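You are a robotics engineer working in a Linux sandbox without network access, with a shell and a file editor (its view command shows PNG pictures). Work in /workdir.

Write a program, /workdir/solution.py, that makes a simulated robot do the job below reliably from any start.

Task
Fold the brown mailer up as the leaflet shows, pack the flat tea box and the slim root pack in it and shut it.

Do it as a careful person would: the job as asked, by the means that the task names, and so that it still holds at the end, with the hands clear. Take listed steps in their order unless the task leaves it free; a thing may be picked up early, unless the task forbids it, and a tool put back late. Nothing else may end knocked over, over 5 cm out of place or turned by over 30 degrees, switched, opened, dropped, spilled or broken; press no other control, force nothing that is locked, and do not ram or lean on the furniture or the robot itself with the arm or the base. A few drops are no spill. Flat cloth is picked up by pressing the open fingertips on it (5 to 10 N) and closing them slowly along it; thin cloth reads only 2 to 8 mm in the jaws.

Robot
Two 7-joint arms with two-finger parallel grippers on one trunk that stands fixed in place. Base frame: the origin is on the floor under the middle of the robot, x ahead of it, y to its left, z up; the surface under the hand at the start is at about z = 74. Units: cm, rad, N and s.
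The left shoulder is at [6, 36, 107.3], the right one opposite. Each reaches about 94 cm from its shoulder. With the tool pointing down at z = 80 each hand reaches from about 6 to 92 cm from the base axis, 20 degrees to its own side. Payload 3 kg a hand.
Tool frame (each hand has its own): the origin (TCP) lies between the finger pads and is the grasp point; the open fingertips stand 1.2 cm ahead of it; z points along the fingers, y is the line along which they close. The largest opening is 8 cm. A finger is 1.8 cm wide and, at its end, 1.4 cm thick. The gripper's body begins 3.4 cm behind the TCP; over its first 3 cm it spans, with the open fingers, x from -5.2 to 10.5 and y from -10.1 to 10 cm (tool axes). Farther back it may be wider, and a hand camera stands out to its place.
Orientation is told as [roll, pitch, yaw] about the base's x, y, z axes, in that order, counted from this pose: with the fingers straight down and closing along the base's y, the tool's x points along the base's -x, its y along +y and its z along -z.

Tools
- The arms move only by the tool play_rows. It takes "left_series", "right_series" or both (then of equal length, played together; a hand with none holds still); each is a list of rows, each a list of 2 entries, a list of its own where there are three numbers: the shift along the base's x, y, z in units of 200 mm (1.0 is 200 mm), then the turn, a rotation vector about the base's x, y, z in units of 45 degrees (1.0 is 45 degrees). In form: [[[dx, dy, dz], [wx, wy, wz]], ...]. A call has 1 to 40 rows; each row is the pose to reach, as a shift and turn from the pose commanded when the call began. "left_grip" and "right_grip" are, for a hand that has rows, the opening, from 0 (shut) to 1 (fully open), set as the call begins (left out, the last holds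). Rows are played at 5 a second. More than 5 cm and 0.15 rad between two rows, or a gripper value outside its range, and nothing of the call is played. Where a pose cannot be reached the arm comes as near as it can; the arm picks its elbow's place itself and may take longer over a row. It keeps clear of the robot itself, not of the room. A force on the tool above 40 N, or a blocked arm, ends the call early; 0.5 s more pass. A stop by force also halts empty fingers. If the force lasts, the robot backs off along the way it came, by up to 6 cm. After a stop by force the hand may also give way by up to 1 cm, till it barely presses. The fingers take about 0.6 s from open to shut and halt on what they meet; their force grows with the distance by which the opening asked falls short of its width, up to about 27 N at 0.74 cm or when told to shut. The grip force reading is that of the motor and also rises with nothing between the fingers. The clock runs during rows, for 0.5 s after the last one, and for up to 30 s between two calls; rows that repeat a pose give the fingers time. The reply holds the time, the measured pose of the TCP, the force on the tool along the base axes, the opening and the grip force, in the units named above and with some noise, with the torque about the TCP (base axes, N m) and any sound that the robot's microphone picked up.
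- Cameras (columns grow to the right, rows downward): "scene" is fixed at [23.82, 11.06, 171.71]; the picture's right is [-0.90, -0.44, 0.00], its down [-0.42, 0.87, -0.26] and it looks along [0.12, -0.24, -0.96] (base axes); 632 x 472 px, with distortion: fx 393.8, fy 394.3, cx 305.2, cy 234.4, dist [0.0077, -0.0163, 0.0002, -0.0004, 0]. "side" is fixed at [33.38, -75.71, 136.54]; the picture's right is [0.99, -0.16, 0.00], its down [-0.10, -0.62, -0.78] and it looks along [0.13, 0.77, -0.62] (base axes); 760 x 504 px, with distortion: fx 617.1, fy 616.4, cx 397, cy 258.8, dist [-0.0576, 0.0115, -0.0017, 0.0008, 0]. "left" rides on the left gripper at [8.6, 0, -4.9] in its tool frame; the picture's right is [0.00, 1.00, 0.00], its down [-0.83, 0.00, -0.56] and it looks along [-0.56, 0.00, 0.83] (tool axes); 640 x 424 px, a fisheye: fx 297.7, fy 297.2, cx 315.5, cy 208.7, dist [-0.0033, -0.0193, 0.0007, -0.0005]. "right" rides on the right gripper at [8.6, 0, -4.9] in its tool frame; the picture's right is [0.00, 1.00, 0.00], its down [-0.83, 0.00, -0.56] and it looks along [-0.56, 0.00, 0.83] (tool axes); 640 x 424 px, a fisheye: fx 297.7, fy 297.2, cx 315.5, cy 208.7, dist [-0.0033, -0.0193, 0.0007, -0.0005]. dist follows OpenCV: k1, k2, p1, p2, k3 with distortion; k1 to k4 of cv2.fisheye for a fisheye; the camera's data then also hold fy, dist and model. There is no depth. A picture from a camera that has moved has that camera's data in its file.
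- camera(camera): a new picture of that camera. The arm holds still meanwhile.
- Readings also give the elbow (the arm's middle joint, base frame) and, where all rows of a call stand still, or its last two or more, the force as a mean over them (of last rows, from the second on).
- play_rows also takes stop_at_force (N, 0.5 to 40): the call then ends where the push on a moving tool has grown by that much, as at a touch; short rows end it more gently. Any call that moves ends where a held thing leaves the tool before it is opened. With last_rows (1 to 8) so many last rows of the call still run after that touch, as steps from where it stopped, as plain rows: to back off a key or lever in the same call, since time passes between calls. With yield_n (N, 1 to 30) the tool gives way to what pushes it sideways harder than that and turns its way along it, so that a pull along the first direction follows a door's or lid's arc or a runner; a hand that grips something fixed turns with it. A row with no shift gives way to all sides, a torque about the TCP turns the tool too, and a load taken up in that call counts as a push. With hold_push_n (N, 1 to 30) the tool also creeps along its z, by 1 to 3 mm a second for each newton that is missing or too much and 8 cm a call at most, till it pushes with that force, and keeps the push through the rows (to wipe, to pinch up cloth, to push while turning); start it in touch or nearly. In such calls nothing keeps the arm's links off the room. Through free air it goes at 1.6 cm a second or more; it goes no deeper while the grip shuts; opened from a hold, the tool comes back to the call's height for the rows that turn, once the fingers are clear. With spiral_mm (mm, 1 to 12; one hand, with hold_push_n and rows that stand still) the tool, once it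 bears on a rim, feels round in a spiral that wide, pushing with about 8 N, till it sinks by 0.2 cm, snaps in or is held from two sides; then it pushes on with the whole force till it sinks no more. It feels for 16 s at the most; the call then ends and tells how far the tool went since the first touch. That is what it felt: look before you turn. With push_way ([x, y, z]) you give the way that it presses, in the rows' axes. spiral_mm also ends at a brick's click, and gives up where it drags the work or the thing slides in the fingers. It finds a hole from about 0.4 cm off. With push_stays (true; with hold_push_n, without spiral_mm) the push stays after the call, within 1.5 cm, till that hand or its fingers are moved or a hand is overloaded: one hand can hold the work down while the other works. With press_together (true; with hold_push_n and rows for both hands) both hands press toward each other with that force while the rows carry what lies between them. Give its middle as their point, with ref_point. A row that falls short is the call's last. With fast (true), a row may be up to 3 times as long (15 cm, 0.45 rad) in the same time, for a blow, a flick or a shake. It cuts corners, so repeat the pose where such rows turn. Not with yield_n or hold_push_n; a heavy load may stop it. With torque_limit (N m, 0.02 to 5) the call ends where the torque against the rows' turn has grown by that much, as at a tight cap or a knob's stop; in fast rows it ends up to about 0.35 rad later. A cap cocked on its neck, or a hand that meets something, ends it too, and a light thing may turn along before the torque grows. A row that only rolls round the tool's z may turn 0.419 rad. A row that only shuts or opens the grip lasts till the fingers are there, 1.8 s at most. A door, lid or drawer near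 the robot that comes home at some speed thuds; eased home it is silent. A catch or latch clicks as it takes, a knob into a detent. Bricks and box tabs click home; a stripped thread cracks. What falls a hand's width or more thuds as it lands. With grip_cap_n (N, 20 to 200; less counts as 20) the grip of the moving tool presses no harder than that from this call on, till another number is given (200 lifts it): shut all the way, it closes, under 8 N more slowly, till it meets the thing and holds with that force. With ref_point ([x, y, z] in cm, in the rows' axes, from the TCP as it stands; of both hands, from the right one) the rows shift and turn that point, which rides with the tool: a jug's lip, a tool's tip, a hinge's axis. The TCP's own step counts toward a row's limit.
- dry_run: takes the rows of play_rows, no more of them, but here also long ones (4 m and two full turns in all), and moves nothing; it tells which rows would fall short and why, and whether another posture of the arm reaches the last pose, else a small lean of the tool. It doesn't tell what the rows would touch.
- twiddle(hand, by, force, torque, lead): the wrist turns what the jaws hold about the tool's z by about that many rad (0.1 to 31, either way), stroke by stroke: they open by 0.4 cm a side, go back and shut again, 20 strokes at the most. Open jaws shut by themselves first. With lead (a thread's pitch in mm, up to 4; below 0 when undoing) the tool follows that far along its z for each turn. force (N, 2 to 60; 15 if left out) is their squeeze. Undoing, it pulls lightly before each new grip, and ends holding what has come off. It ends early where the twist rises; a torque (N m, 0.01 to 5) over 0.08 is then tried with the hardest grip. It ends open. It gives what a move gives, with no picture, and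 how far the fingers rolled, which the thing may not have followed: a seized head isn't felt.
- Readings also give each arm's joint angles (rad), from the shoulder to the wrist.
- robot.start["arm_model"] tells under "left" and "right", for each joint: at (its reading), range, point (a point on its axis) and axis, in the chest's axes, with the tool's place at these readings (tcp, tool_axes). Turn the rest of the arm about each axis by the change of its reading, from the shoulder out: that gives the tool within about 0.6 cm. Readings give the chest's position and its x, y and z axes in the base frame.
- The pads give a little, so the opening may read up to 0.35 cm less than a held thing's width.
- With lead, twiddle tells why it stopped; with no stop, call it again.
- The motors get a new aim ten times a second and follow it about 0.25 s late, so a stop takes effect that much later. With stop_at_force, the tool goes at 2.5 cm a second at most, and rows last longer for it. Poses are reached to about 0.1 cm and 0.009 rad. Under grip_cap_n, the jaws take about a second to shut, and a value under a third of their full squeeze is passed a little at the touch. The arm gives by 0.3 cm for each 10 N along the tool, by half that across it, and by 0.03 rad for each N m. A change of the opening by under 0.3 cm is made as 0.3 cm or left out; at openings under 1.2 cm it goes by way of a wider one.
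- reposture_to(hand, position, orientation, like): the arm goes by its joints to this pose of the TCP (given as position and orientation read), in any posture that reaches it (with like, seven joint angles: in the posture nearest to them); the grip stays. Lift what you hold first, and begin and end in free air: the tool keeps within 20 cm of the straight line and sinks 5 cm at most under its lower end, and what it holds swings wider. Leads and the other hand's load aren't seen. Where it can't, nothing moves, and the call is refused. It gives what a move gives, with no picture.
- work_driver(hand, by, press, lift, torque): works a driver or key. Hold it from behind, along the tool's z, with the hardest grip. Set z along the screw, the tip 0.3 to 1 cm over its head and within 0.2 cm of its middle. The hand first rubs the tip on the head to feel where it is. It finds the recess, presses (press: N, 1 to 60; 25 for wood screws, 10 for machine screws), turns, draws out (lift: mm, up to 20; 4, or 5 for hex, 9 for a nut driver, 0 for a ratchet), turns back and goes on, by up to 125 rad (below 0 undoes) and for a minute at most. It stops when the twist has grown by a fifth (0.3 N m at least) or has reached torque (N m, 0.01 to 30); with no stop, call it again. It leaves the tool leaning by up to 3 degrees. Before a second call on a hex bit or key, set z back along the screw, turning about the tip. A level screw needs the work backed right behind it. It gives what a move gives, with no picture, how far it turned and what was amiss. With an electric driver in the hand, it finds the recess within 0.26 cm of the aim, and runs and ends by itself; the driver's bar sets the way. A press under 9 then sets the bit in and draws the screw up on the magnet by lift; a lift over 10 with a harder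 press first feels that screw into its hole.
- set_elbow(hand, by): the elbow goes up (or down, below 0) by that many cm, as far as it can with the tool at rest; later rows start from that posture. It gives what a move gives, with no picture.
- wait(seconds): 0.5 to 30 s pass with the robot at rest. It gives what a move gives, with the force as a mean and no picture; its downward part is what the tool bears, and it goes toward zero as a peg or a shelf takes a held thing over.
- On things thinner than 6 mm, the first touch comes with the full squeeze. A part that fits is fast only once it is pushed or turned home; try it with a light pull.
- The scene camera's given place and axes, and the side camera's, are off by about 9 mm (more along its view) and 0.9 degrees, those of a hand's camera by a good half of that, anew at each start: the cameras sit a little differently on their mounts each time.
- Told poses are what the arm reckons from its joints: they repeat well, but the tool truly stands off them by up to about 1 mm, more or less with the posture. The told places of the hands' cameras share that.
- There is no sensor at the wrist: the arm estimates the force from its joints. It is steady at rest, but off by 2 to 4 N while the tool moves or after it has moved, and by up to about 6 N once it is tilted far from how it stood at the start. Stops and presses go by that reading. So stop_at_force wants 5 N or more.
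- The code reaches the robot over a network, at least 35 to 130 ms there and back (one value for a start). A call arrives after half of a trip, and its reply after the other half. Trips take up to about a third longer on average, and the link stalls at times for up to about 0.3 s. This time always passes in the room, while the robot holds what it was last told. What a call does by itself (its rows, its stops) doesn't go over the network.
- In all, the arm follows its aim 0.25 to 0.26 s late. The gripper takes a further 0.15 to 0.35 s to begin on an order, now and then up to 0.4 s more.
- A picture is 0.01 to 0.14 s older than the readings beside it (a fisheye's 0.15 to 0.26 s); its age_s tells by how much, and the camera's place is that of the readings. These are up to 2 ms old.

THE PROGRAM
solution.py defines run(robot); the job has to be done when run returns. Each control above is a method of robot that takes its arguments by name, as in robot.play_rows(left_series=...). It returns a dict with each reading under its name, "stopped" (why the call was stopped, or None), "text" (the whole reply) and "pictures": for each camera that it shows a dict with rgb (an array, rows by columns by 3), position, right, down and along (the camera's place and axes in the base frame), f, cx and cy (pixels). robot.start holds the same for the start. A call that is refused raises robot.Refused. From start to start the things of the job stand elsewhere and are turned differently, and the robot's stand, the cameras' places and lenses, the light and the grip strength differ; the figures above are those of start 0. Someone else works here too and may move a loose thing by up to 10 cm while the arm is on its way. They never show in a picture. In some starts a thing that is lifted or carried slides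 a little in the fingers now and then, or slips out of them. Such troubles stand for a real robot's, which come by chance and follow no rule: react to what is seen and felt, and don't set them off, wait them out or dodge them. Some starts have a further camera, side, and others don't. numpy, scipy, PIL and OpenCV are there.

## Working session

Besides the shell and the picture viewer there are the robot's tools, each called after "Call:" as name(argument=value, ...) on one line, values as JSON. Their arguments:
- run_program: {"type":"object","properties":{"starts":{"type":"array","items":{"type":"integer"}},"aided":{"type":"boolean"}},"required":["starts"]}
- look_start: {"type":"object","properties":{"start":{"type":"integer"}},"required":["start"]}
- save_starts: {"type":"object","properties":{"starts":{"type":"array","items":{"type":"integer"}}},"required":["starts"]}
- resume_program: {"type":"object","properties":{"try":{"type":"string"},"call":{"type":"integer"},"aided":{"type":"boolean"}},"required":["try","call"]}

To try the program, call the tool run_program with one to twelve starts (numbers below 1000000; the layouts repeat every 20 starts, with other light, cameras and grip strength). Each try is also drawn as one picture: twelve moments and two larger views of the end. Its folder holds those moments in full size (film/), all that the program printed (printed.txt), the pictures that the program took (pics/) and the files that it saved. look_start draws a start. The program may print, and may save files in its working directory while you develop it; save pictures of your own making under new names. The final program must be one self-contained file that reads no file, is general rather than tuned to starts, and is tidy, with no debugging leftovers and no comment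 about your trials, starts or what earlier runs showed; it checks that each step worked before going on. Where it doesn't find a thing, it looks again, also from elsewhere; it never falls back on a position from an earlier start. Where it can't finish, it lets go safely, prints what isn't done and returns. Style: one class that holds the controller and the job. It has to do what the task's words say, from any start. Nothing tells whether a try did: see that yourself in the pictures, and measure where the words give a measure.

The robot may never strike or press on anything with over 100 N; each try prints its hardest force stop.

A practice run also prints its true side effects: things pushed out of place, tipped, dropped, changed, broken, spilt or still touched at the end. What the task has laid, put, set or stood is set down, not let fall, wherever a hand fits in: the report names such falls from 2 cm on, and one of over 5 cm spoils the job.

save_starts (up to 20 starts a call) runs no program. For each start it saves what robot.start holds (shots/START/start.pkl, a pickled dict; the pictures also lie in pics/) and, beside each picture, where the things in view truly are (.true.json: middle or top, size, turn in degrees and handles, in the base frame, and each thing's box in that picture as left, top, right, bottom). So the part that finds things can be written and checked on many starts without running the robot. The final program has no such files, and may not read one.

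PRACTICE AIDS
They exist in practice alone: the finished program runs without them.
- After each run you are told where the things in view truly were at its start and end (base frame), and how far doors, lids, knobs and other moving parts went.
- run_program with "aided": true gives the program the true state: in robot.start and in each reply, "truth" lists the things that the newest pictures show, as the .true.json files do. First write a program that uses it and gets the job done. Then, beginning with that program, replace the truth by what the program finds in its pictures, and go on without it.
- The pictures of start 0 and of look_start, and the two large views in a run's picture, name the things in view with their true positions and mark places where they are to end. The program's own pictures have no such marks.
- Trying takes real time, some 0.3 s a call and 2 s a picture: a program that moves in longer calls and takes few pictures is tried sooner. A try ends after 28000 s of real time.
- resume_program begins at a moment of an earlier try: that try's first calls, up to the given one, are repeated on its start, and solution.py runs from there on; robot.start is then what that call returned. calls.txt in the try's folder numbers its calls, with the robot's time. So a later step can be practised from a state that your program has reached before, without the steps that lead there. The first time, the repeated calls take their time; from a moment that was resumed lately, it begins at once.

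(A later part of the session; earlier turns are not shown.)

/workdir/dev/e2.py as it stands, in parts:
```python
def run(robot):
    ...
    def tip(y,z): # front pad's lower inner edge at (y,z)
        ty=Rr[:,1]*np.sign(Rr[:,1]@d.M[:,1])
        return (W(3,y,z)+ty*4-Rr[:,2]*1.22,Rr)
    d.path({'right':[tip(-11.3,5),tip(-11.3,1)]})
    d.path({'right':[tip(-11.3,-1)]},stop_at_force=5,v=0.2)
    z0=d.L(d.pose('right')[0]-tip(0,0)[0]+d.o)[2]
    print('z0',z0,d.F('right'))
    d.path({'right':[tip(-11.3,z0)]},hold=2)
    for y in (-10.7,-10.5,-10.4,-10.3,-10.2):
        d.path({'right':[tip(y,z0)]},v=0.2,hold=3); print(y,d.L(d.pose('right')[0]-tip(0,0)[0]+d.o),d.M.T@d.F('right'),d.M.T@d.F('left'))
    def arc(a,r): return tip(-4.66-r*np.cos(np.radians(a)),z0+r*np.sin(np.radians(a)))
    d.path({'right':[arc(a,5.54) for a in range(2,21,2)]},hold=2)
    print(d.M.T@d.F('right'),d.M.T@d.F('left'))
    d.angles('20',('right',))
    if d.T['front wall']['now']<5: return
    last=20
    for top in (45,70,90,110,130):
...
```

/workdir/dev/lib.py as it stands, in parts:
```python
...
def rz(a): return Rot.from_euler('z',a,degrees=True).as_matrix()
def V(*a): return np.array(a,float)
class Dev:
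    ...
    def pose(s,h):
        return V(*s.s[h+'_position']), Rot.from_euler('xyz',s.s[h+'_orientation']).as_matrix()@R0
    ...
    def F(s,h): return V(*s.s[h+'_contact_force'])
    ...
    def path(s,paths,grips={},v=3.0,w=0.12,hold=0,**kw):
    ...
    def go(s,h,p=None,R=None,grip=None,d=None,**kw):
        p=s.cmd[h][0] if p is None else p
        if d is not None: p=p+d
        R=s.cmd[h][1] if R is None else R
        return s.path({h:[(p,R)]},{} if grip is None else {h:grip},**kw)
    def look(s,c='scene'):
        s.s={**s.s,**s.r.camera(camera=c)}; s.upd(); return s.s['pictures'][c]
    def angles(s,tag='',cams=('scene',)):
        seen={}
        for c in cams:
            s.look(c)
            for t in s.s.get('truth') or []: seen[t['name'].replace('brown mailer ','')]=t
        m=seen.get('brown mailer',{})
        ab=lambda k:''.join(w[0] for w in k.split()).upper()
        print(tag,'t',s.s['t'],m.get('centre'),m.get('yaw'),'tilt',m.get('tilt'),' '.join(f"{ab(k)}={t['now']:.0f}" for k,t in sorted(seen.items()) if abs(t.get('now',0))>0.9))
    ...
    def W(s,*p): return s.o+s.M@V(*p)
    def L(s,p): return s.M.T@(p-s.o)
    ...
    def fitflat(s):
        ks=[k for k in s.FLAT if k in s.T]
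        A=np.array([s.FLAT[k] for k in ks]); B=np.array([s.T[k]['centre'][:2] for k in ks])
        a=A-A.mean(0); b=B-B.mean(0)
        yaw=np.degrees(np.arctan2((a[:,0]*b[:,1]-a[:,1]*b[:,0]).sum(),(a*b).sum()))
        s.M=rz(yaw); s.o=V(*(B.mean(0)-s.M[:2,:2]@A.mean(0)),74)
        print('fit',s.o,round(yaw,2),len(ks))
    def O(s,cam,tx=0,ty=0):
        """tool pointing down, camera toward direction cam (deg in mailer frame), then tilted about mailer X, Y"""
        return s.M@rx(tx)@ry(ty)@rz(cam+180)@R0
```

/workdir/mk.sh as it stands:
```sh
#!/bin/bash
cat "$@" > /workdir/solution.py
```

Call:
run_program(starts=[16], aided=true)

```text
start 16: the program ran to its end; ended at 25 s after 14 calls; force stops 0; side effects: parcel is still touched; picture: runs/008_start16/film.png
truly, at the start (base frame, cm): brown mailer middle [37.9, -2.7, 74.1], turned -78.0 degrees; flat tea box middle [39.2, -30.9, 74.8], turned -13.0 degrees; brown mailer inside top [38.3, -2.6, 74.3], turned -78.0 degrees; slim root pack middle [39.0, 27.5, 74.8], turned -101.0 degrees; leaflet middle [80.1, -15.9, 87.3], turned -88.0 degrees; brown mailer left lid wing middle [50.5, 9.0, 74.1], turned to 0.0 degrees (shut 90.0, open 0.0); muslin middle [48.9, -44.4, 75.8], its own corners [[57.9, -46.8, 74.5], [54.6, -39.7, 74.1], [41.7, -37.0, 74.1], [44.6, -53.7, 74.1]], 23% lying open; brown mailer tuck flap middle [59.2, 1.9, 74.1], turned to -0.0 degrees (shut 90.0, open 0.0); brown mailer right lid wing middle [54.3, -8.1, 74.1], turned to 0.0 degrees (shut 90.0, open 0.0); brown mailer right inner wall middle [41.5, -19.3, 74.1], turned to -0.0 degrees (shut 90.0, open 0.0); brown mailer right back ear middle [47.1, -10.4, 74.1], turned to 0.0 degrees (shut 90.0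, open 0.0); brown mailer lid middle [52.4, 0.4, 74.1], turned to -0.0 degrees (shut 90.0, open 0.0); brown mailer left back ear middle [43.1, 8.1, 74.1], turned to 0.0 degrees (shut 90.0, open 0.0); brown mailer right wall top middle [40.9, -16.3, 74.1], turned to -0.0 degrees (shut 90.0, open 0.0); brown mailer right outer wall middle [40.2, -13.2, 74.1], turned to -0.0 degrees (shut 90.0, open 0.0); brown mailer back wall middle [45.3, -1.1, 74.1], turned to -0.0 degrees (shut 90.0, open 0.0)
truly, at the end (base frame, cm): brown mailer middle [38.0, -2.7, 74.1], turned -78.0 degrees; flat tea box middle [39.2, -30.9, 74.8], turned -13.0 degrees; brown mailer inside top [38.4, -2.7, 74.3], turned -78.0 degrees; slim root pack middle [39.0, 27.5, 74.8], turned -101.0 degrees; brown mailer front wall middle [30.7, -4.4, 74.2], turned to 0.9 degrees (shut 90.0, open 0.0); brown mailer left outer wall middle [35.7, 7.7, 74.2], turned to 0.0 degrees (shut 90.0, open 0.0); brown mailer right front ear middle [32.9, -13.6, 74.2], turned to 0.0 degrees (shut 90.0, open 0.0); brown mailer left front ear middle [28.8, 4.9, 74.2], turned to 0.0 degrees (shut 90.0, open 0.0); brown mailer left wall top middle [35.0, 10.8, 74.2], turned to -0.0 degrees (shut 90.0, open 0.0); brown mailer left back ear middle [43.1, 8.1, 74.2], turned to 0.0 degrees (shut 90.0, open 0.0); brown mailer back wall middle [45.3, -1.1, 74.1], turned to 0.0 degrees (shut 90.0, open 0.0); brown mailer right outer wall middle [40.3, -13.2, 74.2], turned to 0.0 degrees (shut 90.0, open 0.0); brown mailer left inner wall middle [34.3, 13.8, 74.2], turned to -0.0 degrees (shut 90.0, open 0.0); brown mailer right wall top middle [41.0, -16.3, 74.2], turned to 0.0 degrees (shut 90.0, open 0.0); brown mailer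 right back ear middle [47.2, -10.4, 74.2], turned to 0.0 degrees (shut 90.0, open 0.0); brown mailer left lid wing middle [50.6, 9.0, 74.2], turned to 0.0 degrees (shut 90.0, open 0.0)
truly, parts that move: brown mailer left lid wing turns from 90 (shut) to 0 (open) degrees: 0 at the start, 0 to 0 on the way, 0 at the end; brown mailer tuck flap turns from 90 (shut) to 0 (open) degrees: -0 at the start, -0 to -0 on the way, -0 at the end; brown mailer right lid wing turns from 90 (shut) to 0 (open) degrees: 0 at the start, 0 to 0 on the way, 0 at the end; brown mailer right inner wall turns from 90 (shut) to 0 (open) degrees: -0 at the start, -0 to -0 on the way, -0 at the end; brown mailer right back ear turns from 90 (shut) to 0 (open) degrees: 0 at the start, 0 to 0 on the way, 0 at the end; brown mailer lid turns from 90 (shut) to 0 (open) degrees: -0 at the start, -0 to -0 on the way, -0 at the end; brown mailer left back ear turns from 90 (shut) to 0 (open) degrees: 0 at the start, 0 to 0 on the way, 0 at the end; brown mailer right wall top turns from 90 (shut) to 0 (open) degrees: -0 at the start, -0 to -0 on the way, 0 at the end
fit [37.92 -2.72 74.  ] -77.72 11
left on floor [-5.51 -0.03  1.72] [-3.5  2.8 21.7]
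z0 0.09394596370651698 [-0.9 -1.3  2.3]
-10.7 [  0.03 -10.64   0.12] [-0.3  -1.37  2.6 ] [-3.7  -2.88 22.4 ]
-10.5 [ -0.01 -10.54   0.1 ] [ 0.19 -2.4   4.4 ] [-3.46 -2.73 22.4 ]
-10.4 [ -0.04 -10.38   0.1 ] [-1.56  0.34  2.  ] [-3.48 -2.82 22.3 ]
-10.3 [ -0.03 -10.38   0.08] [-2.79 -1.54  4.5 ] [-3.46 -2.73 22.3 ]
-10.2 [  0.01 -10.27   0.11] [ 0.22 -3.22  2.4 ] [-3.62 -3.   22.4 ]
[ 0.3  -0.99  0.7 ] [-3.46 -2.73 22.3 ]
20 t 25.3 [38.0, -2.7, 74.1] -78.0 tilt 0
```

```bash
cd /workdir && python3 - <<'EOF'
s=open('dev/e2.py').read()
a=s.index("    for y in (-10.7"); b=s.index("    def arc")
s=s[:a]+"""    for y in np.arange(-10.4,-9.2,0.1):
        d.path({'right':[tip(y,z0)]},v=0.2,hold=3); print(round(y,2),d.L(d.pose('right')[0]-tip(0,0)[0]+d.o),d.M.T@d.F('right'),d.M.T@d.F('left'),d.s['right_width'])
        if (d.M.T@d.F('right'))[1]<-8: break
    r0=-y-4.66
"""+s[b:]
s=s.replace("5.54","r0")
open('dev/e2.py','w').write(s)
EOF
./mk.sh dev/lib.py dev/e2.py
```

```text
(no output)
```

Call:
run_program(starts=[16], aided=true)

```text
start 16: the program ran to its end; ended at 27 s after 15 calls; force stops 0; side effects: parcel is still touched; picture: runs/009_start16/film.png
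truly, at the start (base frame, cm): brown mailer middle [37.9, -2.7, 74.1], turned -78.0 degrees; flat tea box middle [39.2, -30.9, 74.8], turned -13.0 degrees; brown mailer inside top [38.3, -2.6, 74.3], turned -78.0 degrees; slim root pack middle [39.0, 27.5, 74.8], turned -101.0 degrees; leaflet middle [80.1, -15.9, 87.3], turned -88.0 degrees; brown mailer left lid wing middle [50.5, 9.0, 74.1], turned to 0.0 degrees (shut 90.0, open 0.0); muslin middle [48.9, -44.4, 75.8], its own corners [[57.9, -46.8, 74.5], [54.6, -39.7, 74.1], [41.7, -37.0, 74.1], [44.6, -53.7, 74.1]], 23% lying open; brown mailer tuck flap middle [59.2, 1.9, 74.1], turned to -0.0 degrees (shut 90.0, open 0.0); brown mailer right lid wing middle [54.3, -8.1, 74.1], turned to 0.0 degrees (shut 90.0, open 0.0); brown mailer right inner wall middle [41.5, -19.3, 74.1], turned to -0.0 degrees (shut 90.0, open 0.0); brown mailer right back ear middle [47.1, -10.4, 74.1], turned to 0.0 degrees (shut 90.0, open 0.0); brown mailer lid middle [52.4, 0.4, 74.1], turned to -0.0 degrees (shut 90.0, open 0.0); brown mailer left back ear middle [43.1, 8.1, 74.1], turned to 0.0 degrees (shut 90.0, open 0.0); brown mailer right wall top middle [40.9, -16.3, 74.1], turned to -0.0 degrees (shut 90.0, open 0.0); brown mailer right outer wall middle [40.2, -13.2, 74.1], turned to -0.0 degrees (shut 90.0, open 0.0); brown mailer back wall middle [45.3, -1.1, 74.1], turned to -0.0 degrees (shut 90.0, open 0.0)
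truly, at the end (base frame, cm): brown mailer middle [38.1, -2.7, 74.1], turned -77.0 degrees; flat tea box middle [39.2, -30.9, 74.8], turned -13.0 degrees; brown mailer inside top [38.5, -2.6, 74.3], turned -77.0 degrees; slim root pack middle [39.0, 27.5, 74.8], turned -101.0 degrees; brown mailer front wall middle [30.8, -4.4, 74.2], turned to 0.5 degrees (shut 90.0, open 0.0); brown mailer left outer wall middle [35.7, 7.7, 74.2], turned to 0.0 degrees (shut 90.0, open 0.0); brown mailer right front ear middle [33.1, -13.6, 74.2], turned to 0.0 degrees (shut 90.0, open 0.0); brown mailer left front ear middle [28.8, 4.9, 74.2], turned to 0.0 degrees (shut 90.0, open 0.0); brown mailer left wall top middle [35.0, 10.8, 74.2], turned to -0.0 degrees (shut 90.0, open 0.0); brown mailer left back ear middle [43.2, 8.2, 74.2], turned to 0.0 degrees (shut 90.0, open 0.0); brown mailer back wall middle [45.4, -1.0, 74.2], turned to 0.0 degrees (shut 90.0, open 0.0); brown mailer right outer wall middle [40.5, -13.1, 74.2], turned to 0.0 degrees (shut 90.0, open 0.0); brown mailer left inner wall middle [34.3, 13.9, 74.2], turned to -0.0 degrees (shut 90.0, open 0.0); brown mailer right wall top middle [41.2, -16.2, 74.2], turned to -0.0 degrees (shut 90.0, open 0.0); brown mailer right back ear middle [47.4, -10.3, 74.2], turned to 0.0 degrees (shut 90.0, open 0.0); brown mailer left lid wing middle [50.6, 9.2, 74.2], turned to 0.0 degrees (shut 90.0, open 0.0)
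truly, parts that move: brown mailer left lid wing turns from 90 (shut) to 0 (open) degrees: 0 at the start, 0 to 0 on the way, 0 at the end; brown mailer tuck flap turns from 90 (shut) to 0 (open) degrees: -0 at the start, -0 to -0 on the way, -0 at the end; brown mailer right lid wing turns from 90 (shut) to 0 (open) degrees: 0 at the start, 0 to 0 on the way, 0 at the end; brown mailer right inner wall turns from 90 (shut) to 0 (open) degrees: -0 at the start, -0 to -0 on the way, -0 at the end; brown mailer right back ear turns from 90 (shut) to 0 (open) degrees: 0 at the start, 0 to 0 on the way, 0 at the end; brown mailer lid turns from 90 (shut) to 0 (open) degrees: -0 at the start, -0 to -0 on the way, -0 at the end; brown mailer left back ear turns from 90 (shut) to 0 (open) degrees: 0 at the start, 0 to 0 on the way, 0 at the end; brown mailer right wall top turns from 90 (shut) to 0 (open) degrees: -0 at the start, -0 to -0 on the way, -0 at the end
fit [37.92 -2.72 74.  ] -77.72 11
left on floor [-5.5  -0.02  1.72] [-3.5  2.2 22.6]
z0 0.09394596370651698 [-0.1 -1.6  3. ]
-10.4 [  0.04 -10.37   0.09] [ 1.36 -0.81  0.4 ] [-3.36 -2.75 22.9 ] 8.0
-10.3 [  0.01 -10.32   0.11] [ 0.98 -2.57  0.8 ] [-2.93 -2.64 22.7 ] 8.0
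-10.2 [  0.01 -10.31   0.1 ] [ 1.57 -3.62  0.9 ] [-2.91 -2.54 22.6 ] 8.0
-10.1 [  0.04 -10.27   0.08] [ 1.88 -5.94  2.  ] [-2.86 -2.34 22.4 ] 8.0
-10.0 [  0.05 -10.24   0.09] [ 3.2  -7.86  2.7 ] [-2.86 -1.83 22.2 ] 8.0
-9.9 [  0.05 -10.2    0.09] [ 2.87 -8.91  3.1 ] [-2.72 -1.66 22.  ] 8.0
[-0.51 -2.35  0.2 ] [-2.5  -0.68 21.9 ]
20 t 27.2 [38.1, -2.7, 74.1] -77.0 tilt 0
```

```bash
cd /workdir && cat runs/009_start16/calls.txt | tail -4; cat > dev/e3.py <<'EOF'
def run(robot):
    d=Dev(robot); d.M=rz(-77.72); d.o=V(37.92,-2.72,74); W=d.W; O=d.O
    d.angles('0',('right',))
    for i in range(7):
        d.go('right',d=V(0,0,0.08),hold=2)
        print(d.L(d.pose('right')[0]),d.M.T@d.F('right'))
        d.look('right'); print(d.T['front wall']['now'])
EOF
./mk.sh dev/lib.py dev/e3.py
```

```text
12 22.8 s play_rows
13 24.2 s play_rows
14 27.2 s play_rows
15 27.3 s camera
```

Call:
resume_program(try="009_start16", call=13, aided=true)

```text
start 16: the program ran to its end; ended at 34 s after 15 calls; force stops 0; side effects: parcel is still touched; parcel front is still touched; picture: runs/010_start16/film.png
truly, at the start (base frame, cm): brown mailer middle [37.9, -2.7, 74.1], turned -78.0 degrees; flat tea box middle [39.2, -30.9, 74.8], turned -13.0 degrees; brown mailer inside top [38.3, -2.6, 74.3], turned -78.0 degrees; slim root pack middle [39.0, 27.5, 74.8], turned -101.0 degrees; leaflet middle [80.1, -15.9, 87.3], turned -88.0 degrees; brown mailer left lid wing middle [50.5, 9.0, 74.1], turned to 0.0 degrees (shut 90.0, open 0.0); muslin middle [48.9, -44.4, 75.8], its own corners [[57.9, -46.8, 74.5], [54.6, -39.7, 74.1], [41.7, -37.0, 74.1], [44.6, -53.7, 74.1]], 23% lying open; brown mailer tuck flap middle [59.2, 1.9, 74.1],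 turned to -0.0 degrees (shut 90.0, open 0.0); brown mailer right lid wing middle [54.3, -8.1, 74.1], turned to 0.0 degrees (shut 90.0, open 0.0); brown mailer right inner wall middle [41.5, -19.3, 74.1], turned to -0.0 degrees (shut 90.0, open 0.0); brown mailer right back ear middle [47.1, -10.4, 74.1], turned to 0.0 degrees (shut 90.0, open 0.0); brown mailer lid middle [52.4, 0.4, 74.1], turned to -0.0 degrees (shut 90.0, open 0.0); brown mailer left back ear middle [43.1, 8.1, 74.1], turned to 0.0 degrees (shut 90.0, open 0.0); brown mailer right wall top middle [40.9, -16.3, 74.1], turned to -0.0 degrees (shut 90.0, open 0.0); brown mailer right outer wall middle [40.2, -13.2, 74.1], turned to -0.0 degrees (shut 90.0, open 0.0); brown mailer back wall middle [45.3, -1.1, 74.1], turned to -0.0 degrees (shut 90.0, open 0.0)
truly, at the end (base frame, cm): brown mailer middle [38.1, -2.7, 74.1], turned -77.0 degrees; flat tea box middle [39.2, -30.9, 74.8], turned -13.0 degrees; brown mailer inside top [38.5, -2.6, 74.3], turned -77.0 degrees; slim root pack middle [39.0, 27.5, 74.8], turned -101.0 degrees; brown mailer front wall middle [30.9, -4.4, 74.4], turned to 4.6 degrees (shut 90.0, open 0.0); brown mailer left outer wall middle [35.7, 7.7, 74.2], turned to 0.0 degrees (shut 90.0, open 0.0); brown mailer right front ear middle [33.1, -13.6, 74.4], turned to 0.0 degrees (shut 90.0, open 0.0); brown mailer left front ear middle [28.8, 4.9, 74.4], turned to 0.0 degrees (shut 90.0, open 0.0); brown mailer left wall top middle [35.0, 10.8, 74.2], turned to -0.0 degrees (shut 90.0, open 0.0); brown mailer left back ear middle [43.2, 8.2, 74.2], turned to 0.0 degrees (shut 90.0, open 0.0); brown mailer back wall middle [45.4, -1.0, 74.1], turned to 0.0 degrees (shut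 90.0, open 0.0); brown mailer right outer wall middle [40.5, -13.1, 74.2], turned to 0.0 degrees (shut 90.0, open 0.0); brown mailer left inner wall middle [34.3, 13.9, 74.2], turned to -0.0 degrees (shut 90.0, open 0.0); brown mailer right wall top middle [41.2, -16.2, 74.2], turned to -0.0 degrees (shut 90.0, open 0.0); brown mailer left lid wing middle [50.6, 9.1, 74.2], turned to 0.0 degrees (shut 90.0, open 0.0); brown mailer right back ear middle [47.4, -10.3, 74.2], turned to 0.0 degrees (shut 90.0, open 0.0)
truly, parts that move: brown mailer left lid wing turns from 90 (shut) to 0 (open) degrees: 0 at the start, 0 to 0 on the way, 0 at the end; brown mailer tuck flap turns from 90 (shut) to 0 (open) degrees: -0 at the start, -0 to -0 on the way, -0 at the end; brown mailer right lid wing turns from 90 (shut) to 0 (open) degrees: 0 at the start, 0 to 0 on the way, 0 at the end; brown mailer right inner wall turns from 90 (shut) to 0 (open) degrees: -0 at the start, -0 to -0 on the way, -0 at the end; brown mailer right back ear turns from 90 (shut) to 0 (open) degrees: 0 at the start, 0 to 0 on the way, 0 at the end; brown mailer lid turns from 90 (shut) to 0 (open) degrees: -0 at the start, -0 to -0 on the way, -0 at the end; brown mailer left back ear turns from 90 (shut) to 0 (open) degrees: 0 at the start, 0 to 0 on the way, 0 at the end; brown mailer right wall top turns from 90 (shut) to 0 (open) degrees: -0 at the start, -0 to -0 on the way, -0 at the end
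0 t 24.2 [38.0, -2.7, 74.1] -77.0 tilt 0 
[ 3.1  -6.21  1.62] [ 2.87 -7.48  1.4 ]
0.3
[ 3.1  -6.21  1.65] [ 2.58 -7.42  1.1 ]
0.6
[ 3.04 -6.19  1.78] [ 2.85 -7.58  1.2 ]
1.7
[ 3.05 -6.19  1.82] [ 1.34 -5.61  1.  ]
2.1
[ 3.08 -6.18  1.92] [ 1.26 -5.49  0.5 ]
3.1
[ 3.04 -6.17  2.04] [ 2.42 -5.34  1.  ]
4.1
[ 3.04 -6.16  2.09] [ 2.75 -5.72  0.2 ]
4.6
```

```bash
cd /workdir && cat > dev/e3.py <<'EOF'
def run(robot):
    d=Dev(robot); d.M=rz(-77.4); d.o=V(38.06,-2.70,74); W=d.W; O=d.O
    Rr=d.cmd['right'][1]
    def tip(y,z):
        ty=Rr[:,1]*np.sign(Rr[:,1]@d.M[:,1])
        return (W(3,y,z)+ty*4-Rr[:,2]*1.22,Rr)
    def arc(a,r): return tip(-4.66-r*np.cos(np.radians(a)),0.09+r*np.sin(np.radians(a)))
    def rep(tag):
        q=d.L(d.pose('right')[0]-tip(0,0)[0]+d.o); y=-q[1]-4.66; z=q[2]-0.15
        d.look('right'); print(tag,'finger r %.2f a %.1f'%(np.hypot(y,z),np.degrees(np.arctan2(z,y))),'FW',d.T['front wall']['now'],d.M.T@d.F('right'),d.T['brown mailer']['centre'])
    rep(0)
    last=0
    for a in (8,16,24,32,45,60):
        d.path({'right':[arc(b,5.1-0.002*b) for b in np.linspace(last,a,5)[1:]]},hold=2); last=a
        rep(a)
    if d.T['front wall']['now']<20: return
    d.path({'right':[arc(60,6.5)]},hold=2); rep('released')
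    robot.wait(seconds=10); rep('10 s')
    d.path({'right':[arc(30,8),arc(3,7),arc(3,5)]},hold=2); rep('under')
    last=5
    for top in (70,90,110,130):
        d.path({'right':[arc(a,4.8) for a in range(last,top+1,5)]},hold=3); rep('held')
        back=max(top-70,5)
        d.path({'right':[arc(a,4.8) for a in range(top,back-1,-5)]},hold=3); rep('back')
        last=back
    robot.wait(seconds=20); rep('20 s')
EOF
./mk.sh dev/lib.py dev/e3.py
```

```text
(no output)
```

Call:
resume_program(try="009_start16", call=13, aided=true)

```text
start 16: the program ran to its end; ended at 36 s after 13 calls; force stops 0; side effects: parcel is still touched; picture: runs/011_start16/film.png
truly, at the start (base frame, cm): brown mailer middle [37.9, -2.7, 74.1], turned -78.0 degrees; flat tea box middle [39.2, -30.9, 74.8], turned -13.0 degrees; brown mailer inside top [38.3, -2.6, 74.3], turned -78.0 degrees; slim root pack middle [39.0, 27.5, 74.8], turned -101.0 degrees; leaflet middle [80.1, -15.9, 87.3], turned -88.0 degrees; brown mailer left lid wing middle [50.5, 9.0, 74.1], turned to 0.0 degrees (shut 90.0, open 0.0); muslin middle [48.9, -44.4, 75.8], its own corners [[57.9, -46.8, 74.5], [54.6, -39.7, 74.1], [41.7, -37.0, 74.1], [44.6, -53.7, 74.1]], 23% lying open; brown mailer tuck flap middle [59.2, 1.9, 74.1], turned to -0.0 degrees (shut 90.0, open 0.0); brown mailer right lid wing middle [54.3, -8.1, 74.1], turned to 0.0 degrees (shut 90.0, open 0.0); brown mailer right inner wall middle [41.5, -19.3, 74.1], turned to -0.0 degrees (shut 90.0, open 0.0); brown mailer right back ear middle [47.1, -10.4, 74.1], turned to 0.0 degrees (shut 90.0, open 0.0); brown mailer lid middle [52.4, 0.4, 74.1], turned to -0.0 degrees (shut 90.0, open 0.0); brown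 mailer left back ear middle [43.1, 8.1, 74.1], turned to 0.0 degrees (shut 90.0, open 0.0); brown mailer right wall top middle [40.9, -16.3, 74.1], turned to -0.0 degrees (shut 90.0, open 0.0); brown mailer right outer wall middle [40.2, -13.2, 74.1], turned to -0.0 degrees (shut 90.0, open 0.0); brown mailer back wall middle [45.3, -1.1, 74.1], turned to -0.0 degrees (shut 90.0, open 0.0)
truly, at the end (base frame, cm): brown mailer middle [38.5, -2.5, 74.1], turned -75.0 degrees; flat tea box middle [39.2, -30.9, 74.8], turned -13.0 degrees; brown mailer inside top [38.9, -2.4, 74.3], turned -75.0 degrees; slim root pack middle [39.0, 27.5, 74.8], turned -101.0 degrees; brown mailer left outer wall middle [35.8, 7.9, 74.2], turned to 0.0 degrees (shut 90.0, open 0.0); brown mailer front wall middle [31.3, -4.4, 74.2], turned to 0.2 degrees (shut 90.0, open 0.0); brown mailer left front ear middle [29.0, 4.9, 74.2], turned to 0.0 degrees (shut 90.0, open 0.0); brown mailer left wall top middle [35.0, 11.0, 74.2], turned to -0.0 degrees (shut 90.0, open 0.0); brown mailer left back ear middle [43.2, 8.5, 74.2], turned to 0.0 degrees (shut 90.0, open 0.0); brown mailer right front ear middle [33.8, -13.5, 74.2], turned to 0.0 degrees (shut 90.0, open 0.0); brown mailer back wall middle [45.8, -0.6, 74.2], turned to 0.0 degrees (shut 90.0, open 0.0); brown mailer right outer wall middle [41.2, -12.9, 74.2], turned to 0.0 degrees (shut 90.0, open 0.0); brown mailer left inner wall middle [34.2, 14.0, 74.2], turned to -0.0 degrees (shut 90.0, open 0.0); brown mailer right wall top middle [42.0, -15.9, 74.2], turned to 0.0 degrees (shut 90.0, open 0.0); brown mailer right back ear middle [48.0, -9.8, 74.2], turned to 0.0 degrees (shut 90.0, open 0.0); brown mailer left lid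 wing middle [50.7, 9.7, 74.2], turned to 0.0 degrees (shut 90.0, open 0.0)
truly, parts that move: brown mailer left lid wing turns from 90 (shut) to 0 (open) degrees: 0 at the start, 0 to 0 on the way, 0 at the end; brown mailer tuck flap turns from 90 (shut) to 0 (open) degrees: -0 at the start, -0 to -0 on the way, -0 at the end; brown mailer right lid wing turns from 90 (shut) to 0 (open) degrees: 0 at the start, 0 to 0 on the way, 0 at the end; brown mailer right inner wall turns from 90 (shut) to 0 (open) degrees: -0 at the start, -0 to -0 on the way, -0 at the end; brown mailer right back ear turns from 90 (shut) to 0 (open) degrees: 0 at the start, 0 to 0 on the way, 0 at the end; brown mailer lid turns from 90 (shut) to 0 (open) degrees: -0 at the start, -0 to -0 on the way, -0 at the end; brown mailer left back ear turns from 90 (shut) to 0 (open) degrees: 0 at the start, 0 to 0 on the way, 0 at the end; brown mailer right wall top turns from 90 (shut) to 0 (open) degrees: -0 at the start, -0 to -0 on the way, 0 at the end
0 finger r 5.67 a -0.4 FW 0.0 [ 2.82 -8.93  3.1 ] [38.0, -2.7, 74.1]
8 finger r 5.14 a 5.7 FW 5.5 [  4.34 -10.4    0.2 ] [38.4, -2.5, 74.1]
16 finger r 4.81 a 16.2 FW 0.2 [0.24 0.15 1.  ] [38.5, -2.5, 74.1]
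24 finger r 4.81 a 24.6 FW 0.2 [ 0.51 -0.93  0.6 ] [38.5, -2.5, 74.1]
32 finger r 4.77 a 32.9 FW 0.2 [ 0.53 -0.84  1.1 ] [38.5, -2.5, 74.1]
45 finger r 4.79 a 47.5 FW 0.2 [ 0.55 -0.74  1.6 ] [38.5, -2.5, 74.1]
60 finger r 4.81 a 62.7 FW 0.2 [-1.08 -0.27  1.3 ] [38.5, -2.5, 74.1]
```

```bash
cd /workdir && cat > dev/e4.py <<'EOF'
def run(robot):
    d=Dev(robot); d.fitflat(); W=d.W; O=d.O
    d.path({'left':[(W(0,2,15),O(180))],'right':[(W(25,-7,20),O(0))]},{'left':8,'right':8})
    d.go('left',W(0,2,3))
    d.go('left',d=V(0,0,-3),stop_at_force=6,v=0.3)
    d.go('left',hold=4,hold_push_n=8)
    d.go('left',V(33.5,-2.7,d.cmd['left'][0][2]),rz(-15)@d.cmd['left'][1],v=0.6,w=0.03,hold_push_n=8)
    print('hand',d.pose('left')[0],d.s['left_orientation'],d.F('left'))
    d.go('left',d=V(0,0,3)); d.go('left',d=V(0,20,15))
    d.T={}; d.angles('dragged',('scene','right')); d.fitflat()
    d.go('left',W(-5.5,0,3),O(180,0,-25),grip=3)
    d.go('left',d=V(0,0,-3),stop_at_force=8,v=0.3)
    d.go('left',hold=8,hold_push_n=22,push_way=[0,0,-1],push_stays=True)
    Rr=O(0,20,0)
    def tip(y,z):
        ty=Rr[:,1]*np.sign(Rr[:,1]@d.M[:,1])
        return (W(4,y,z)+ty*4-Rr[:,2]*1.22,Rr)
    def arc(a,r): return tip(-4.66-r*np.cos(np.radians(a)),0.15+r*np.sin(np.radians(a)))
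    def rep(tag):
        q=d.L(d.pose('right')[0]-tip(0,0)[0]+d.o); y=-q[1]-4.66; z=q[2]-0.15
        d.look('right'); print(tag,'finger r %.2f a %.1f'%(np.hypot(y,z),np.degrees(np.arctan2(z,y))),'FW',d.T['front wall']['now'],d.M.T@d.F('right'),d.M.T@d.F('left'),d.T['brown mailer']['centre'],d.T['brown mailer']['tilt'])
    d.path({'right':[tip(-11.5,6),tip(-11.5,-0.7),tip(-10.2,-0.7)]},v=1.5,hold=2); rep('under')
    last=-7
    rr=lambda a: np.interp(a,[-7,10,40],[5.55,5.4,4.8])
    for top in (10,30,50,70,90,110):
        d.path({'right':[arc(a,rr(a)) for a in np.linspace(last,top,10)]},hold=3); rep('held')
        back=max(top-60,-7)
        d.path({'right':[arc(a,rr(a)) for a in np.linspace(top,back,10)]},hold=3); rep('back')
        last=back
    robot.wait(seconds=20); rep('20 s')
EOF
./mk.sh dev/lib.py dev/e4.py
```

```text
(no output)
```

Call:
run_program(starts=[16], aided=true)

```text
start 16: the program ran to its end; ended at 90 s after 41 calls; force stops 0; side effects: parcel is still touched; picture: runs/012_start16/film.png
truly, at the start (base frame, cm): brown mailer middle [37.9, -2.7, 74.1], turned -78.0 degrees; flat tea box middle [39.2, -30.9, 74.8], turned -13.0 degrees; brown mailer inside top [38.3, -2.6, 74.3], turned -78.0 degrees; slim root pack middle [39.0, 27.5, 74.8], turned -101.0 degrees; leaflet middle [80.1, -15.9, 87.3], turned -88.0 degrees; brown mailer left lid wing middle [50.5, 9.0, 74.1], turned to 0.0 degrees (shut 90.0, open 0.0); muslin middle [48.9, -44.4, 75.8], its own corners [[57.9, -46.8, 74.5], [54.6, -39.7, 74.1], [41.7, -37.0, 74.1], [44.6, -53.7, 74.1]], 23% lying open; brown mailer tuck flap middle [59.2, 1.9, 74.1], turned to -0.0 degrees (shut 90.0, open 0.0); brown mailer right lid wing middle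 [54.3, -8.1, 74.1], turned to 0.0 degrees (shut 90.0, open 0.0); brown mailer right inner wall middle [41.5, -19.3, 74.1], turned to -0.0 degrees (shut 90.0, open 0.0); brown mailer right back ear middle [47.1, -10.4, 74.1], turned to 0.0 degrees (shut 90.0, open 0.0); brown mailer lid middle [52.4, 0.4, 74.1], turned to -0.0 degrees (shut 90.0, open 0.0); brown mailer left back ear middle [43.1, 8.1, 74.1], turned to 0.0 degrees (shut 90.0, open 0.0); brown mailer right wall top middle [40.9, -16.3, 74.1], turned to -0.0 degrees (shut 90.0, open 0.0); brown mailer right outer wall middle [40.2, -13.2, 74.1], turned to -0.0 degrees (shut 90.0, open 0.0); brown mailer back wall middle [45.3, -1.1, 74.1], turned to -0.0 degrees (shut 90.0, open 0.0)
truly, at the end (base frame, cm): brown mailer middle [34.1, -2.7, 74.1], turned -81.0 degrees; flat tea box middle [39.2, -30.9, 74.8], turned -13.0 degrees; brown mailer inside top [34.5, -2.7, 74.3], turned -81.0 degrees; slim root pack middle [39.0, 27.5, 74.8], turned -101.0 degrees; brown mailer left outer wall middle [32.5, 7.8, 74.2], turned to 0.9 degrees (shut 90.0, open 0.0); brown mailer front wall middle [27.1, -3.9, 75.4], turned to 26.8 degrees (shut 90.0, open 0.0); brown mailer right front ear middle [28.6, -13.2, 75.4], turned to 0.0 degrees (shut 90.0, open 0.0); brown mailer left front ear middle [25.6, 5.5, 75.1], turned to -7.0 degrees (shut 90.0, open 0.0); brown mailer left wall top middle [32.0, 11.0, 74.2], turned to -0.0 degrees (shut 90.0, open 0.0); brown mailer left back ear middle [39.9, 7.8, 74.2], turned to 1.4 degrees (shut 90.0, open 0.0); brown mailer back wall middle [41.6, -1.6, 74.1], turned to 0.0 degrees (shut 90.0, open 0.0); brown mailer right outer wall middle [35.8, -13.3, 74.2],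 turned to 0.0 degrees (shut 90.0, open 0.0); brown mailer left inner wall middle [31.5, 14.0, 74.3], turned to -0.0 degrees (shut 90.0, open 0.0); brown mailer right wall top middle [36.3, -16.5, 74.2], turned to -0.0 degrees (shut 90.0, open 0.0); brown mailer left lid wing middle [47.4, 8.2, 74.2], turned to 1.2 degrees (shut 90.0, open 0.0); brown mailer right back ear middle [42.9, -11.0, 74.2], turned to 0.0 degrees (shut 90.0, open 0.0)
truly, parts that move: brown mailer left lid wing turns from 90 (shut) to 0 (open) degrees: 0 at the start, 0 to 1.2 on the way, 1.2 at the end; brown mailer tuck flap turns from 90 (shut) to 0 (open) degrees: -0 at the start, -0 to -0 on the way, -0 at the end; brown mailer right lid wing turns from 90 (shut) to 0 (open) degrees: 0 at the start, 0 to 0 on the way, 0 at the end; brown mailer right inner wall turns from 90 (shut) to 0 (open) degrees: -0 at the start, -0 to -0 on the way, -0 at the end; brown mailer right back ear turns from 90 (shut) to 0 (open) degrees: 0 at the start, 0 to 0 on the way, 0 at the end; brown mailer lid turns from 90 (shut) to 0 (open) degrees: -0 at the start, -0 to -0 on the way, 0 at the end; brown mailer left back ear turns from 90 (shut) to 0 (open) degrees: 0 at the start, 0 to 1.4 on the way, 1.4 at the end; brown mailer right wall top turns from 90 (shut) to 0 (open) degrees: -0 at the start, -0 to -0 on the way, -0 at the end
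fit [37.92 -2.72 74.  ] -77.72 11
hand [33.53 -2.7  75.52] [0.0, -0.002, -1.618] [3.2 0.2 7.6]
dragged t 14.7 [33.3, -2.9, 74.1] -86.0 tilt 0 
fit [33.31 -2.87 74.  ] -86.3 12
under finger r 5.66 a -8.8 FW 0.0 [-0.9  -3.05  1.  ] [-3.96 -0.75 22.9 ] [33.3, -2.9, 74.1] 0
held finger r 5.47 a 9.3 FW 12.9 [ 0.03 -4.21 -2.1 ] [-3.64 -0.57 22.5 ] [33.4, -2.9, 74.1] 0
back finger r 5.59 a -7.0 FW 1.2 [ 0.53 -1.14  2.  ] [-3.75 -0.66 22.6 ] [33.4, -2.9, 74.1] 0
held finger r 5.21 a 27.9 FW 29.3 [  4.42 -10.71   1.3 ] [-2.88  1.89 21.6 ] [33.5, -2.9, 74.1] 0
back finger r 5.57 a -6.5 FW 12.1 [1.22 0.22 1.9 ] [-2.81  1.48 21.9 ] [33.5, -2.9, 74.1] 0
held finger r 4.92 a 47.8 FW 47.5 [ 0.95 -6.98  1.5 ] [-1.91  2.93 21.3 ] [33.7, -2.9, 74.1] 0
back finger r 5.56 a -7.1 FW 22.1 [-1.29 -1.42  2.2 ] [-2.13  2.64 21.4 ] [33.6, -2.9, 74.1] 0
held finger r 4.81 a 67.3 FW 56.2 [  4.53 -10.51  -0.3 ] [-4.24  5.79 20.9 ] [34.2, -2.7, 74.4] 2
back finger r 5.38 a 10.2 FW 26.8 [-0.51 -0.07  2.4 ] [-4.6  3.3 22.1] [34.2, -2.7, 74.1] 0
held finger r 4.82 a 89.5 FW 26.8 [ 2.16 -0.74  2.  ] [-4.41  3.09 22.2 ] [34.2, -2.7, 74.1] 0
back finger r 5.01 a 30.4 FW 26.8 [1.   0.04 1.7 ] [-4.42  2.99 22.2 ] [34.2, -2.7, 74.1] 0
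held finger r 4.76 a 110.0 FW 26.8 [ 0.07 -0.51  1.1 ] [-4.69  3.41 22.6 ] [34.2, -2.7, 74.1] 0
back finger r 4.83 a 50.7 FW 26.8 [ 0.84 -0.96  2.3 ] [-4.58  3.5  22.4 ] [34.2, -2.7, 74.1] 0
20 s finger r 4.83 a 50.7 FW 26.8 [ 0.84 -0.96  2.3 ] [-4.58  3.5  22.4 ] [34.1, -2.7, 74.1] 0
```

View /workdir/runs/012_start16/film.png

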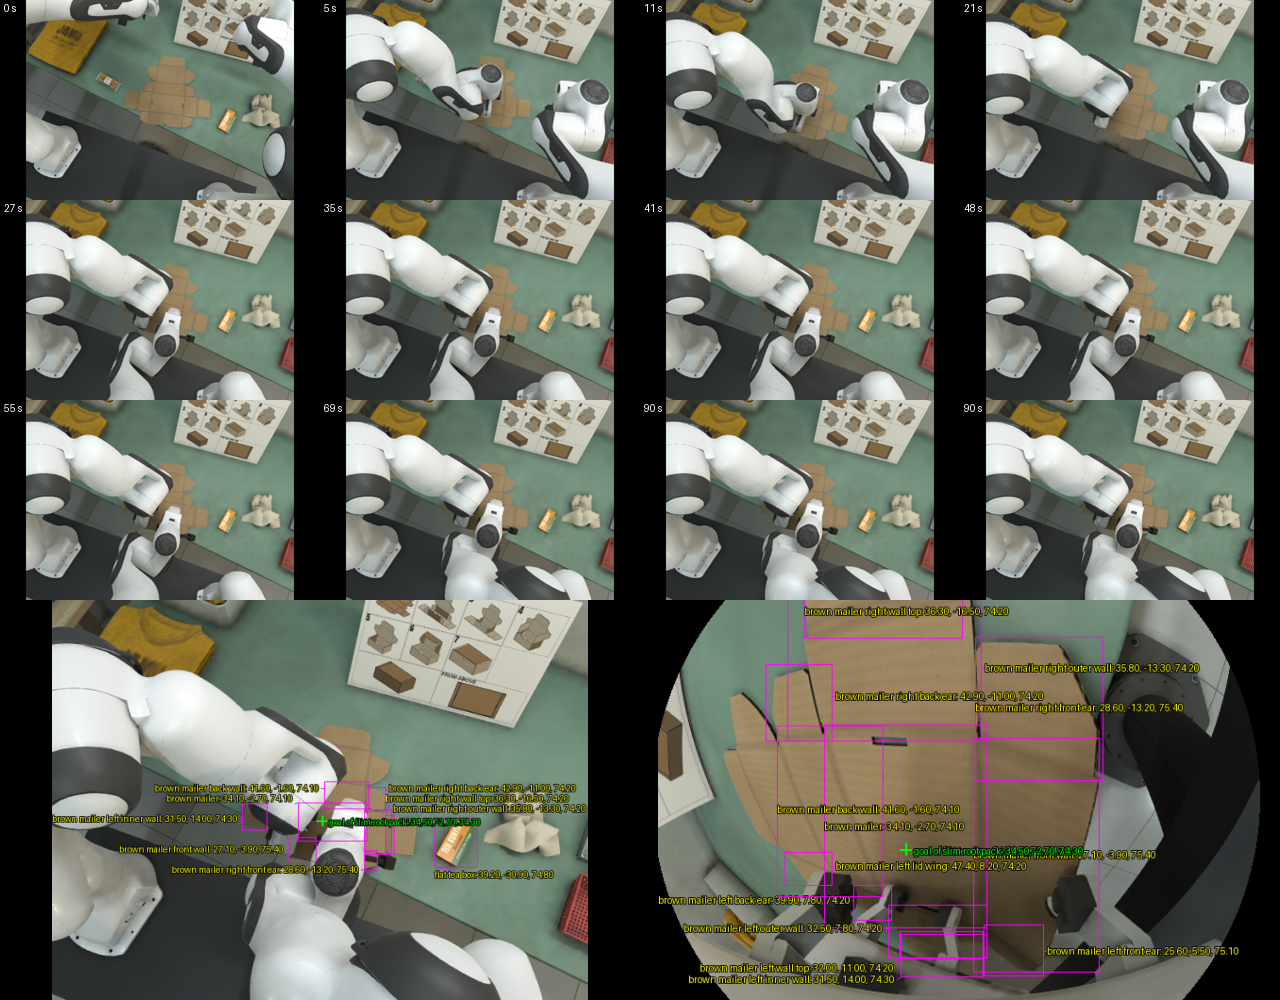

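```bash
cd /workdir && cat > dev/e5.py <<'EOF'
def run(robot):
    d=Dev(robot); d.M=rz(-81); d.o=V(34.13,-2.72,74); W=d.W; O=d.O
    d.path({'left':[(W(-8,0,12),d.cmd['left'][1])],'right':[(W(12,-5,16),d.cmd['right'][1])]},{'left':6,'right':0})
    d.go('right',W(15,-14,16),O(-90,20))
    d.go('left',W(0,3.5,12),O(90,-25))
    d.go('left',W(0,3.5,3))
    d.go('left',d=V(0,0,-3),stop_at_force=8,v=0.3)
    d.go('left',hold=8,hold_push_n=20,push_way=[0,0,-1],push_stays=True)
    Rr=O(-90,25)
    def tip(y,z): return (W(3,y,z)+Rr[:,0]*0.9-Rr[:,2]*1.22,Rr)
    def arc(a,r): return tip(-4.66-r*np.cos(np.radians(a)),0.15+r*np.sin(np.radians(a)))
    def rep(tag):
        q=d.L(d.pose('right')[0]-tip(0,0)[0]+d.o); y=-q[1]-4.66; z=q[2]-0.15
        d.T.pop('front wall',0); d.look('right')
        if 'front wall' not in d.T: d.look('left')
        print(tag,'finger r %.2f a %.1f'%(np.hypot(y,z),np.degrees(np.arctan2(z,y))),'FW',d.T.get('front wall',{}).get('now'),d.M.T@d.F('right'),d.T['brown mailer']['centre'],d.T['brown mailer']['tilt'])
    d.look('left')
    d.path({'right':[tip(-12,8),tip(-12,1.0),arc(12,4.5)]},v=2,hold=2); rep('under')
    last=12
    for top,wait in ((70,0),(90,0),(90,20),(90,0),(110,0),(130,0),(150,0),(165,0)):
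        d.path({'right':[arc(a,4.5) for a in np.linspace(last,top,14)]},hold=3)
        if wait: robot.wait(seconds=wait)
        rep('held')
        back=top*0.45-10
        d.path({'right':[arc(a,4.5) for a in np.linspace(top,back,12)]},hold=3); rep('   back')
        last=back
    robot.wait(seconds=30); rep('30 s')
EOF
./mk.sh dev/lib.py dev/e5.py
```

```text
(no output)
```

Call:
resume_program(try="012_start16", call=38, aided=true)

```text
start 16: the program ran to its end; ended at 199 s after 44 calls; force stops 1, the hardest at 42 N; side effects: none; picture: runs/013_start16/film.png
truly, at the start (base frame, cm): brown mailer middle [37.9, -2.7, 74.1], turned -78.0 degrees; flat tea box middle [39.2, -30.9, 74.8], turned -13.0 degrees; brown mailer inside top [38.3, -2.6, 74.3], turned -78.0 degrees; slim root pack middle [39.0, 27.5, 74.8], turned -101.0 degrees; leaflet middle [80.1, -15.9, 87.3], turned -88.0 degrees; brown mailer left lid wing middle [50.5, 9.0, 74.1], turned to 0.0 degrees (shut 90.0, open 0.0); muslin middle [48.9, -44.4, 75.8], its own corners [[57.9, -46.8, 74.5], [54.6, -39.7, 74.1], [41.7, -37.0, 74.1], [44.6, -53.7, 74.1]], 23% lying open; brown mailer tuck flap middle [59.2, 1.9, 74.1], turned to -0.0 degrees (shut 90.0, open 0.0); brown mailer right lid wing middle [54.3, -8.1, 74.1], turned to 0.0 degrees (shut 90.0, open 0.0); brown mailer right inner wall middle [41.5, -19.3, 74.1], turned to -0.0 degrees (shut 90.0, open 0.0); brown mailer right back ear middle [47.1, -10.4, 74.1], turned to 0.0 degrees (shut 90.0, open 0.0); brown mailer lid middle [52.4, 0.4, 74.1], turned to -0.0 degrees (shut 90.0, open 0.0); brown mailer left back ear middle [43.1, 8.1, 74.1], turned to 0.0 degrees (shut 90.0, open 0.0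); brown mailer right wall top middle [40.9, -16.3, 74.1], turned to -0.0 degrees (shut 90.0, open 0.0); brown mailer right outer wall middle [40.2, -13.2, 74.1], turned to -0.0 degrees (shut 90.0, open 0.0); brown mailer back wall middle [45.3, -1.1, 74.1], turned to -0.0 degrees (shut 90.0, open 0.0)
truly, at the end (base frame, cm): brown mailer middle [41.4, -0.6, 74.3], turned -66.0 degrees; flat tea box middle [39.2, -30.9, 74.8], turned -13.0 degrees; brown mailer inside top [41.7, -0.4, 74.4], turned -66.0 degrees; slim root pack middle [39.0, 27.5, 74.8], turned -101.0 degrees; brown mailer front wall middle [35.0, -3.4, 76.0], turned to 32.6 degrees (shut 90.0, open 0.0); brown mailer right front ear middle [38.9, -12.1, 75.9], turned to -0.8 degrees (shut 90.0, open 0.0); brown mailer back wall middle [48.2, 2.4, 74.4], turned to 7.6 degrees (shut 90.0, open 0.0); brown mailer right outer wall middle [45.7, -10.4, 74.3], turned to 0.0 degrees (shut 90.0, open 0.0); brown mailer left front ear middle [31.2, 5.3, 75.9], turned to -4.3 degrees (shut 90.0, open 0.0); brown mailer left outer wall middle [37.0, 9.2, 74.3], turned to 0.0 degrees (shut 90.0, open 0.0); brown mailer right back ear middle [51.9, -6.3, 74.4], turned to 0.1 degrees (shut 90.0, open 0.0); brown mailer right wall top middle [46.9, -13.3, 74.3], turned to 0.0 degrees (shut 90.0, open 0.0); brown mailer left back ear middle [44.2, 11.0, 74.5], turned to 1.2 degrees (shut 90.0, open 0.0); brown mailer left wall top middle [35.8, 12.1, 74.3], turned to -0.0 degrees (shut 90.0, open 0.0); brown mailer right inner wall middle [48.2, -16.1, 74.3], turned to 0.0 degrees (shut 90.0, open 0.0); brown mailer lid middle [54.9, 5.4, 75.1], turned to -0.7 degrees (shut 90.0, open 0.0)
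truly, parts that move: brown mailer left lid wing turns from 90 (shut) to 0 (open) degrees: 0 at the start, 0 to 1.2 on the way, 1.2 at the end; brown mailer tuck flap turns from 90 (shut) to 0 (open) degrees: -0 at the start, -0 to -0 on the way, -0 at the end; brown mailer right lid wing turns from 90 (shut) to 0 (open) degrees: 0 at the start, 0 to 0 on the way, 0 at the end; brown mailer right inner wall turns from 90 (shut) to 0 (open) degrees: -0 at the start, -0 to -0 on the way, 0 at the end; brown mailer right back ear turns from 90 (shut) to 0 (open) degrees: 0 at the start, 0 to 0.1 on the way, 0.1 at the end; brown mailer lid turns from 90 (shut) to 0 (open) degrees: -0 at the start, -0.7 to 0.8 on the way, -0.7 at the end; brown mailer left back ear turns from 90 (shut) to 0 (open) degrees: 0 at the start, 0 to 1.4 on the way, 1.2 at the end; brown mailer right wall top turns from 90 (shut) to 0 (open) degrees: -0 at the start, -0 to -0 on the way, 0 at the end
   short left 0.84
   >> 71.7 ['right hand out of reach, approached as far as the arm can: row 3 (row 3: joint 4 at its end (1 is at the shoul']
   short right 7.8
under finger r 4.49 a 12.0 FW 27.6 [-1.23 -2.64  0.4 ] [34.1, -2.7, 74.1] 0
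held finger r 4.55 a 69.0 FW 61.1 [ 0.25 -4.8   0.7 ] [34.1, -2.7, 74.6] 5
   back finger r 4.52 a 20.8 FW 33.0 [ 0.85 -1.05  0.2 ] [34.1, -2.7, 74.1] 0
held finger r 4.50 a 88.1 FW 62.1 [-0.36 -8.04 -1.  ] [34.4, -2.7, 75.4] 16
   back finger r 4.50 a 30.7 FW 39.3 [ 0.95 -1.06  1.  ] [34.2, -2.8, 74.1] 0
held finger r 4.42 a 87.8 FW 53.6 [-1.11 -7.62  0.7 ] [34.5, -2.7, 75.5] 18
   back finger r 4.52 a 29.9 FW 38.3 [ 0.76 -2.25  1.  ] [34.2, -2.8, 74.1] 0
held finger r 4.38 a 88.5 FW 53.7 [ 0.84 -6.82 -0.6 ] [34.5, -2.7, 75.5] 17
   back finger r 4.51 a 30.4 FW 38.5 [ 1.55 -1.06  0.9 ] [34.2, -2.8, 74.1] 0
held finger r 4.34 a 107.3 FW 49.3 [  1.48 -12.38  -2.1 ] [34.9, -2.7, 76.3] 27
   back finger r 4.49 a 39.5 FW 44.2 [ 0.54 -2.31  0.4 ] [34.4, -2.8, 74.1] 0
   >> 148.9 ['stopped in row 15 (right hand): the force on the tool passed its limit at 42 N (the readings are from after th']
held finger r 4.17 a 116.5 FW 49.4 [ 1.22 -1.91  1.3 ] [36.3, -2.4, 75.6] 18
   back finger r 4.52 a 48.5 FW 33.3 [ 0.54 -1.71  1.9 ] [36.5, -2.3, 74.8] 8
held finger r 4.52 a 150.3 FW 34.4 [ 0.46 -0.28  0.1 ] [41.3, -0.6, 74.3] 2
   back finger r 4.49 a 58.4 FW 33.3 [ 0.07 -0.82  1.5 ] [41.3, -0.6, 74.3] 2
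held finger r 4.55 a 164.4 FW 33.3 [ 1.22 -0.6   2.5 ] [41.6, -0.5, 74.3] 2
   back finger r 4.48 a 65.0 FW 33.2 [ 0.9  -0.04  0.2 ] [41.6, -0.5, 74.3] 2
30 s finger r 4.48 a 65.0 FW 32.6 [ 0.9  -0.04  0.2 ] [41.4, -0.6, 74.3] 2
```

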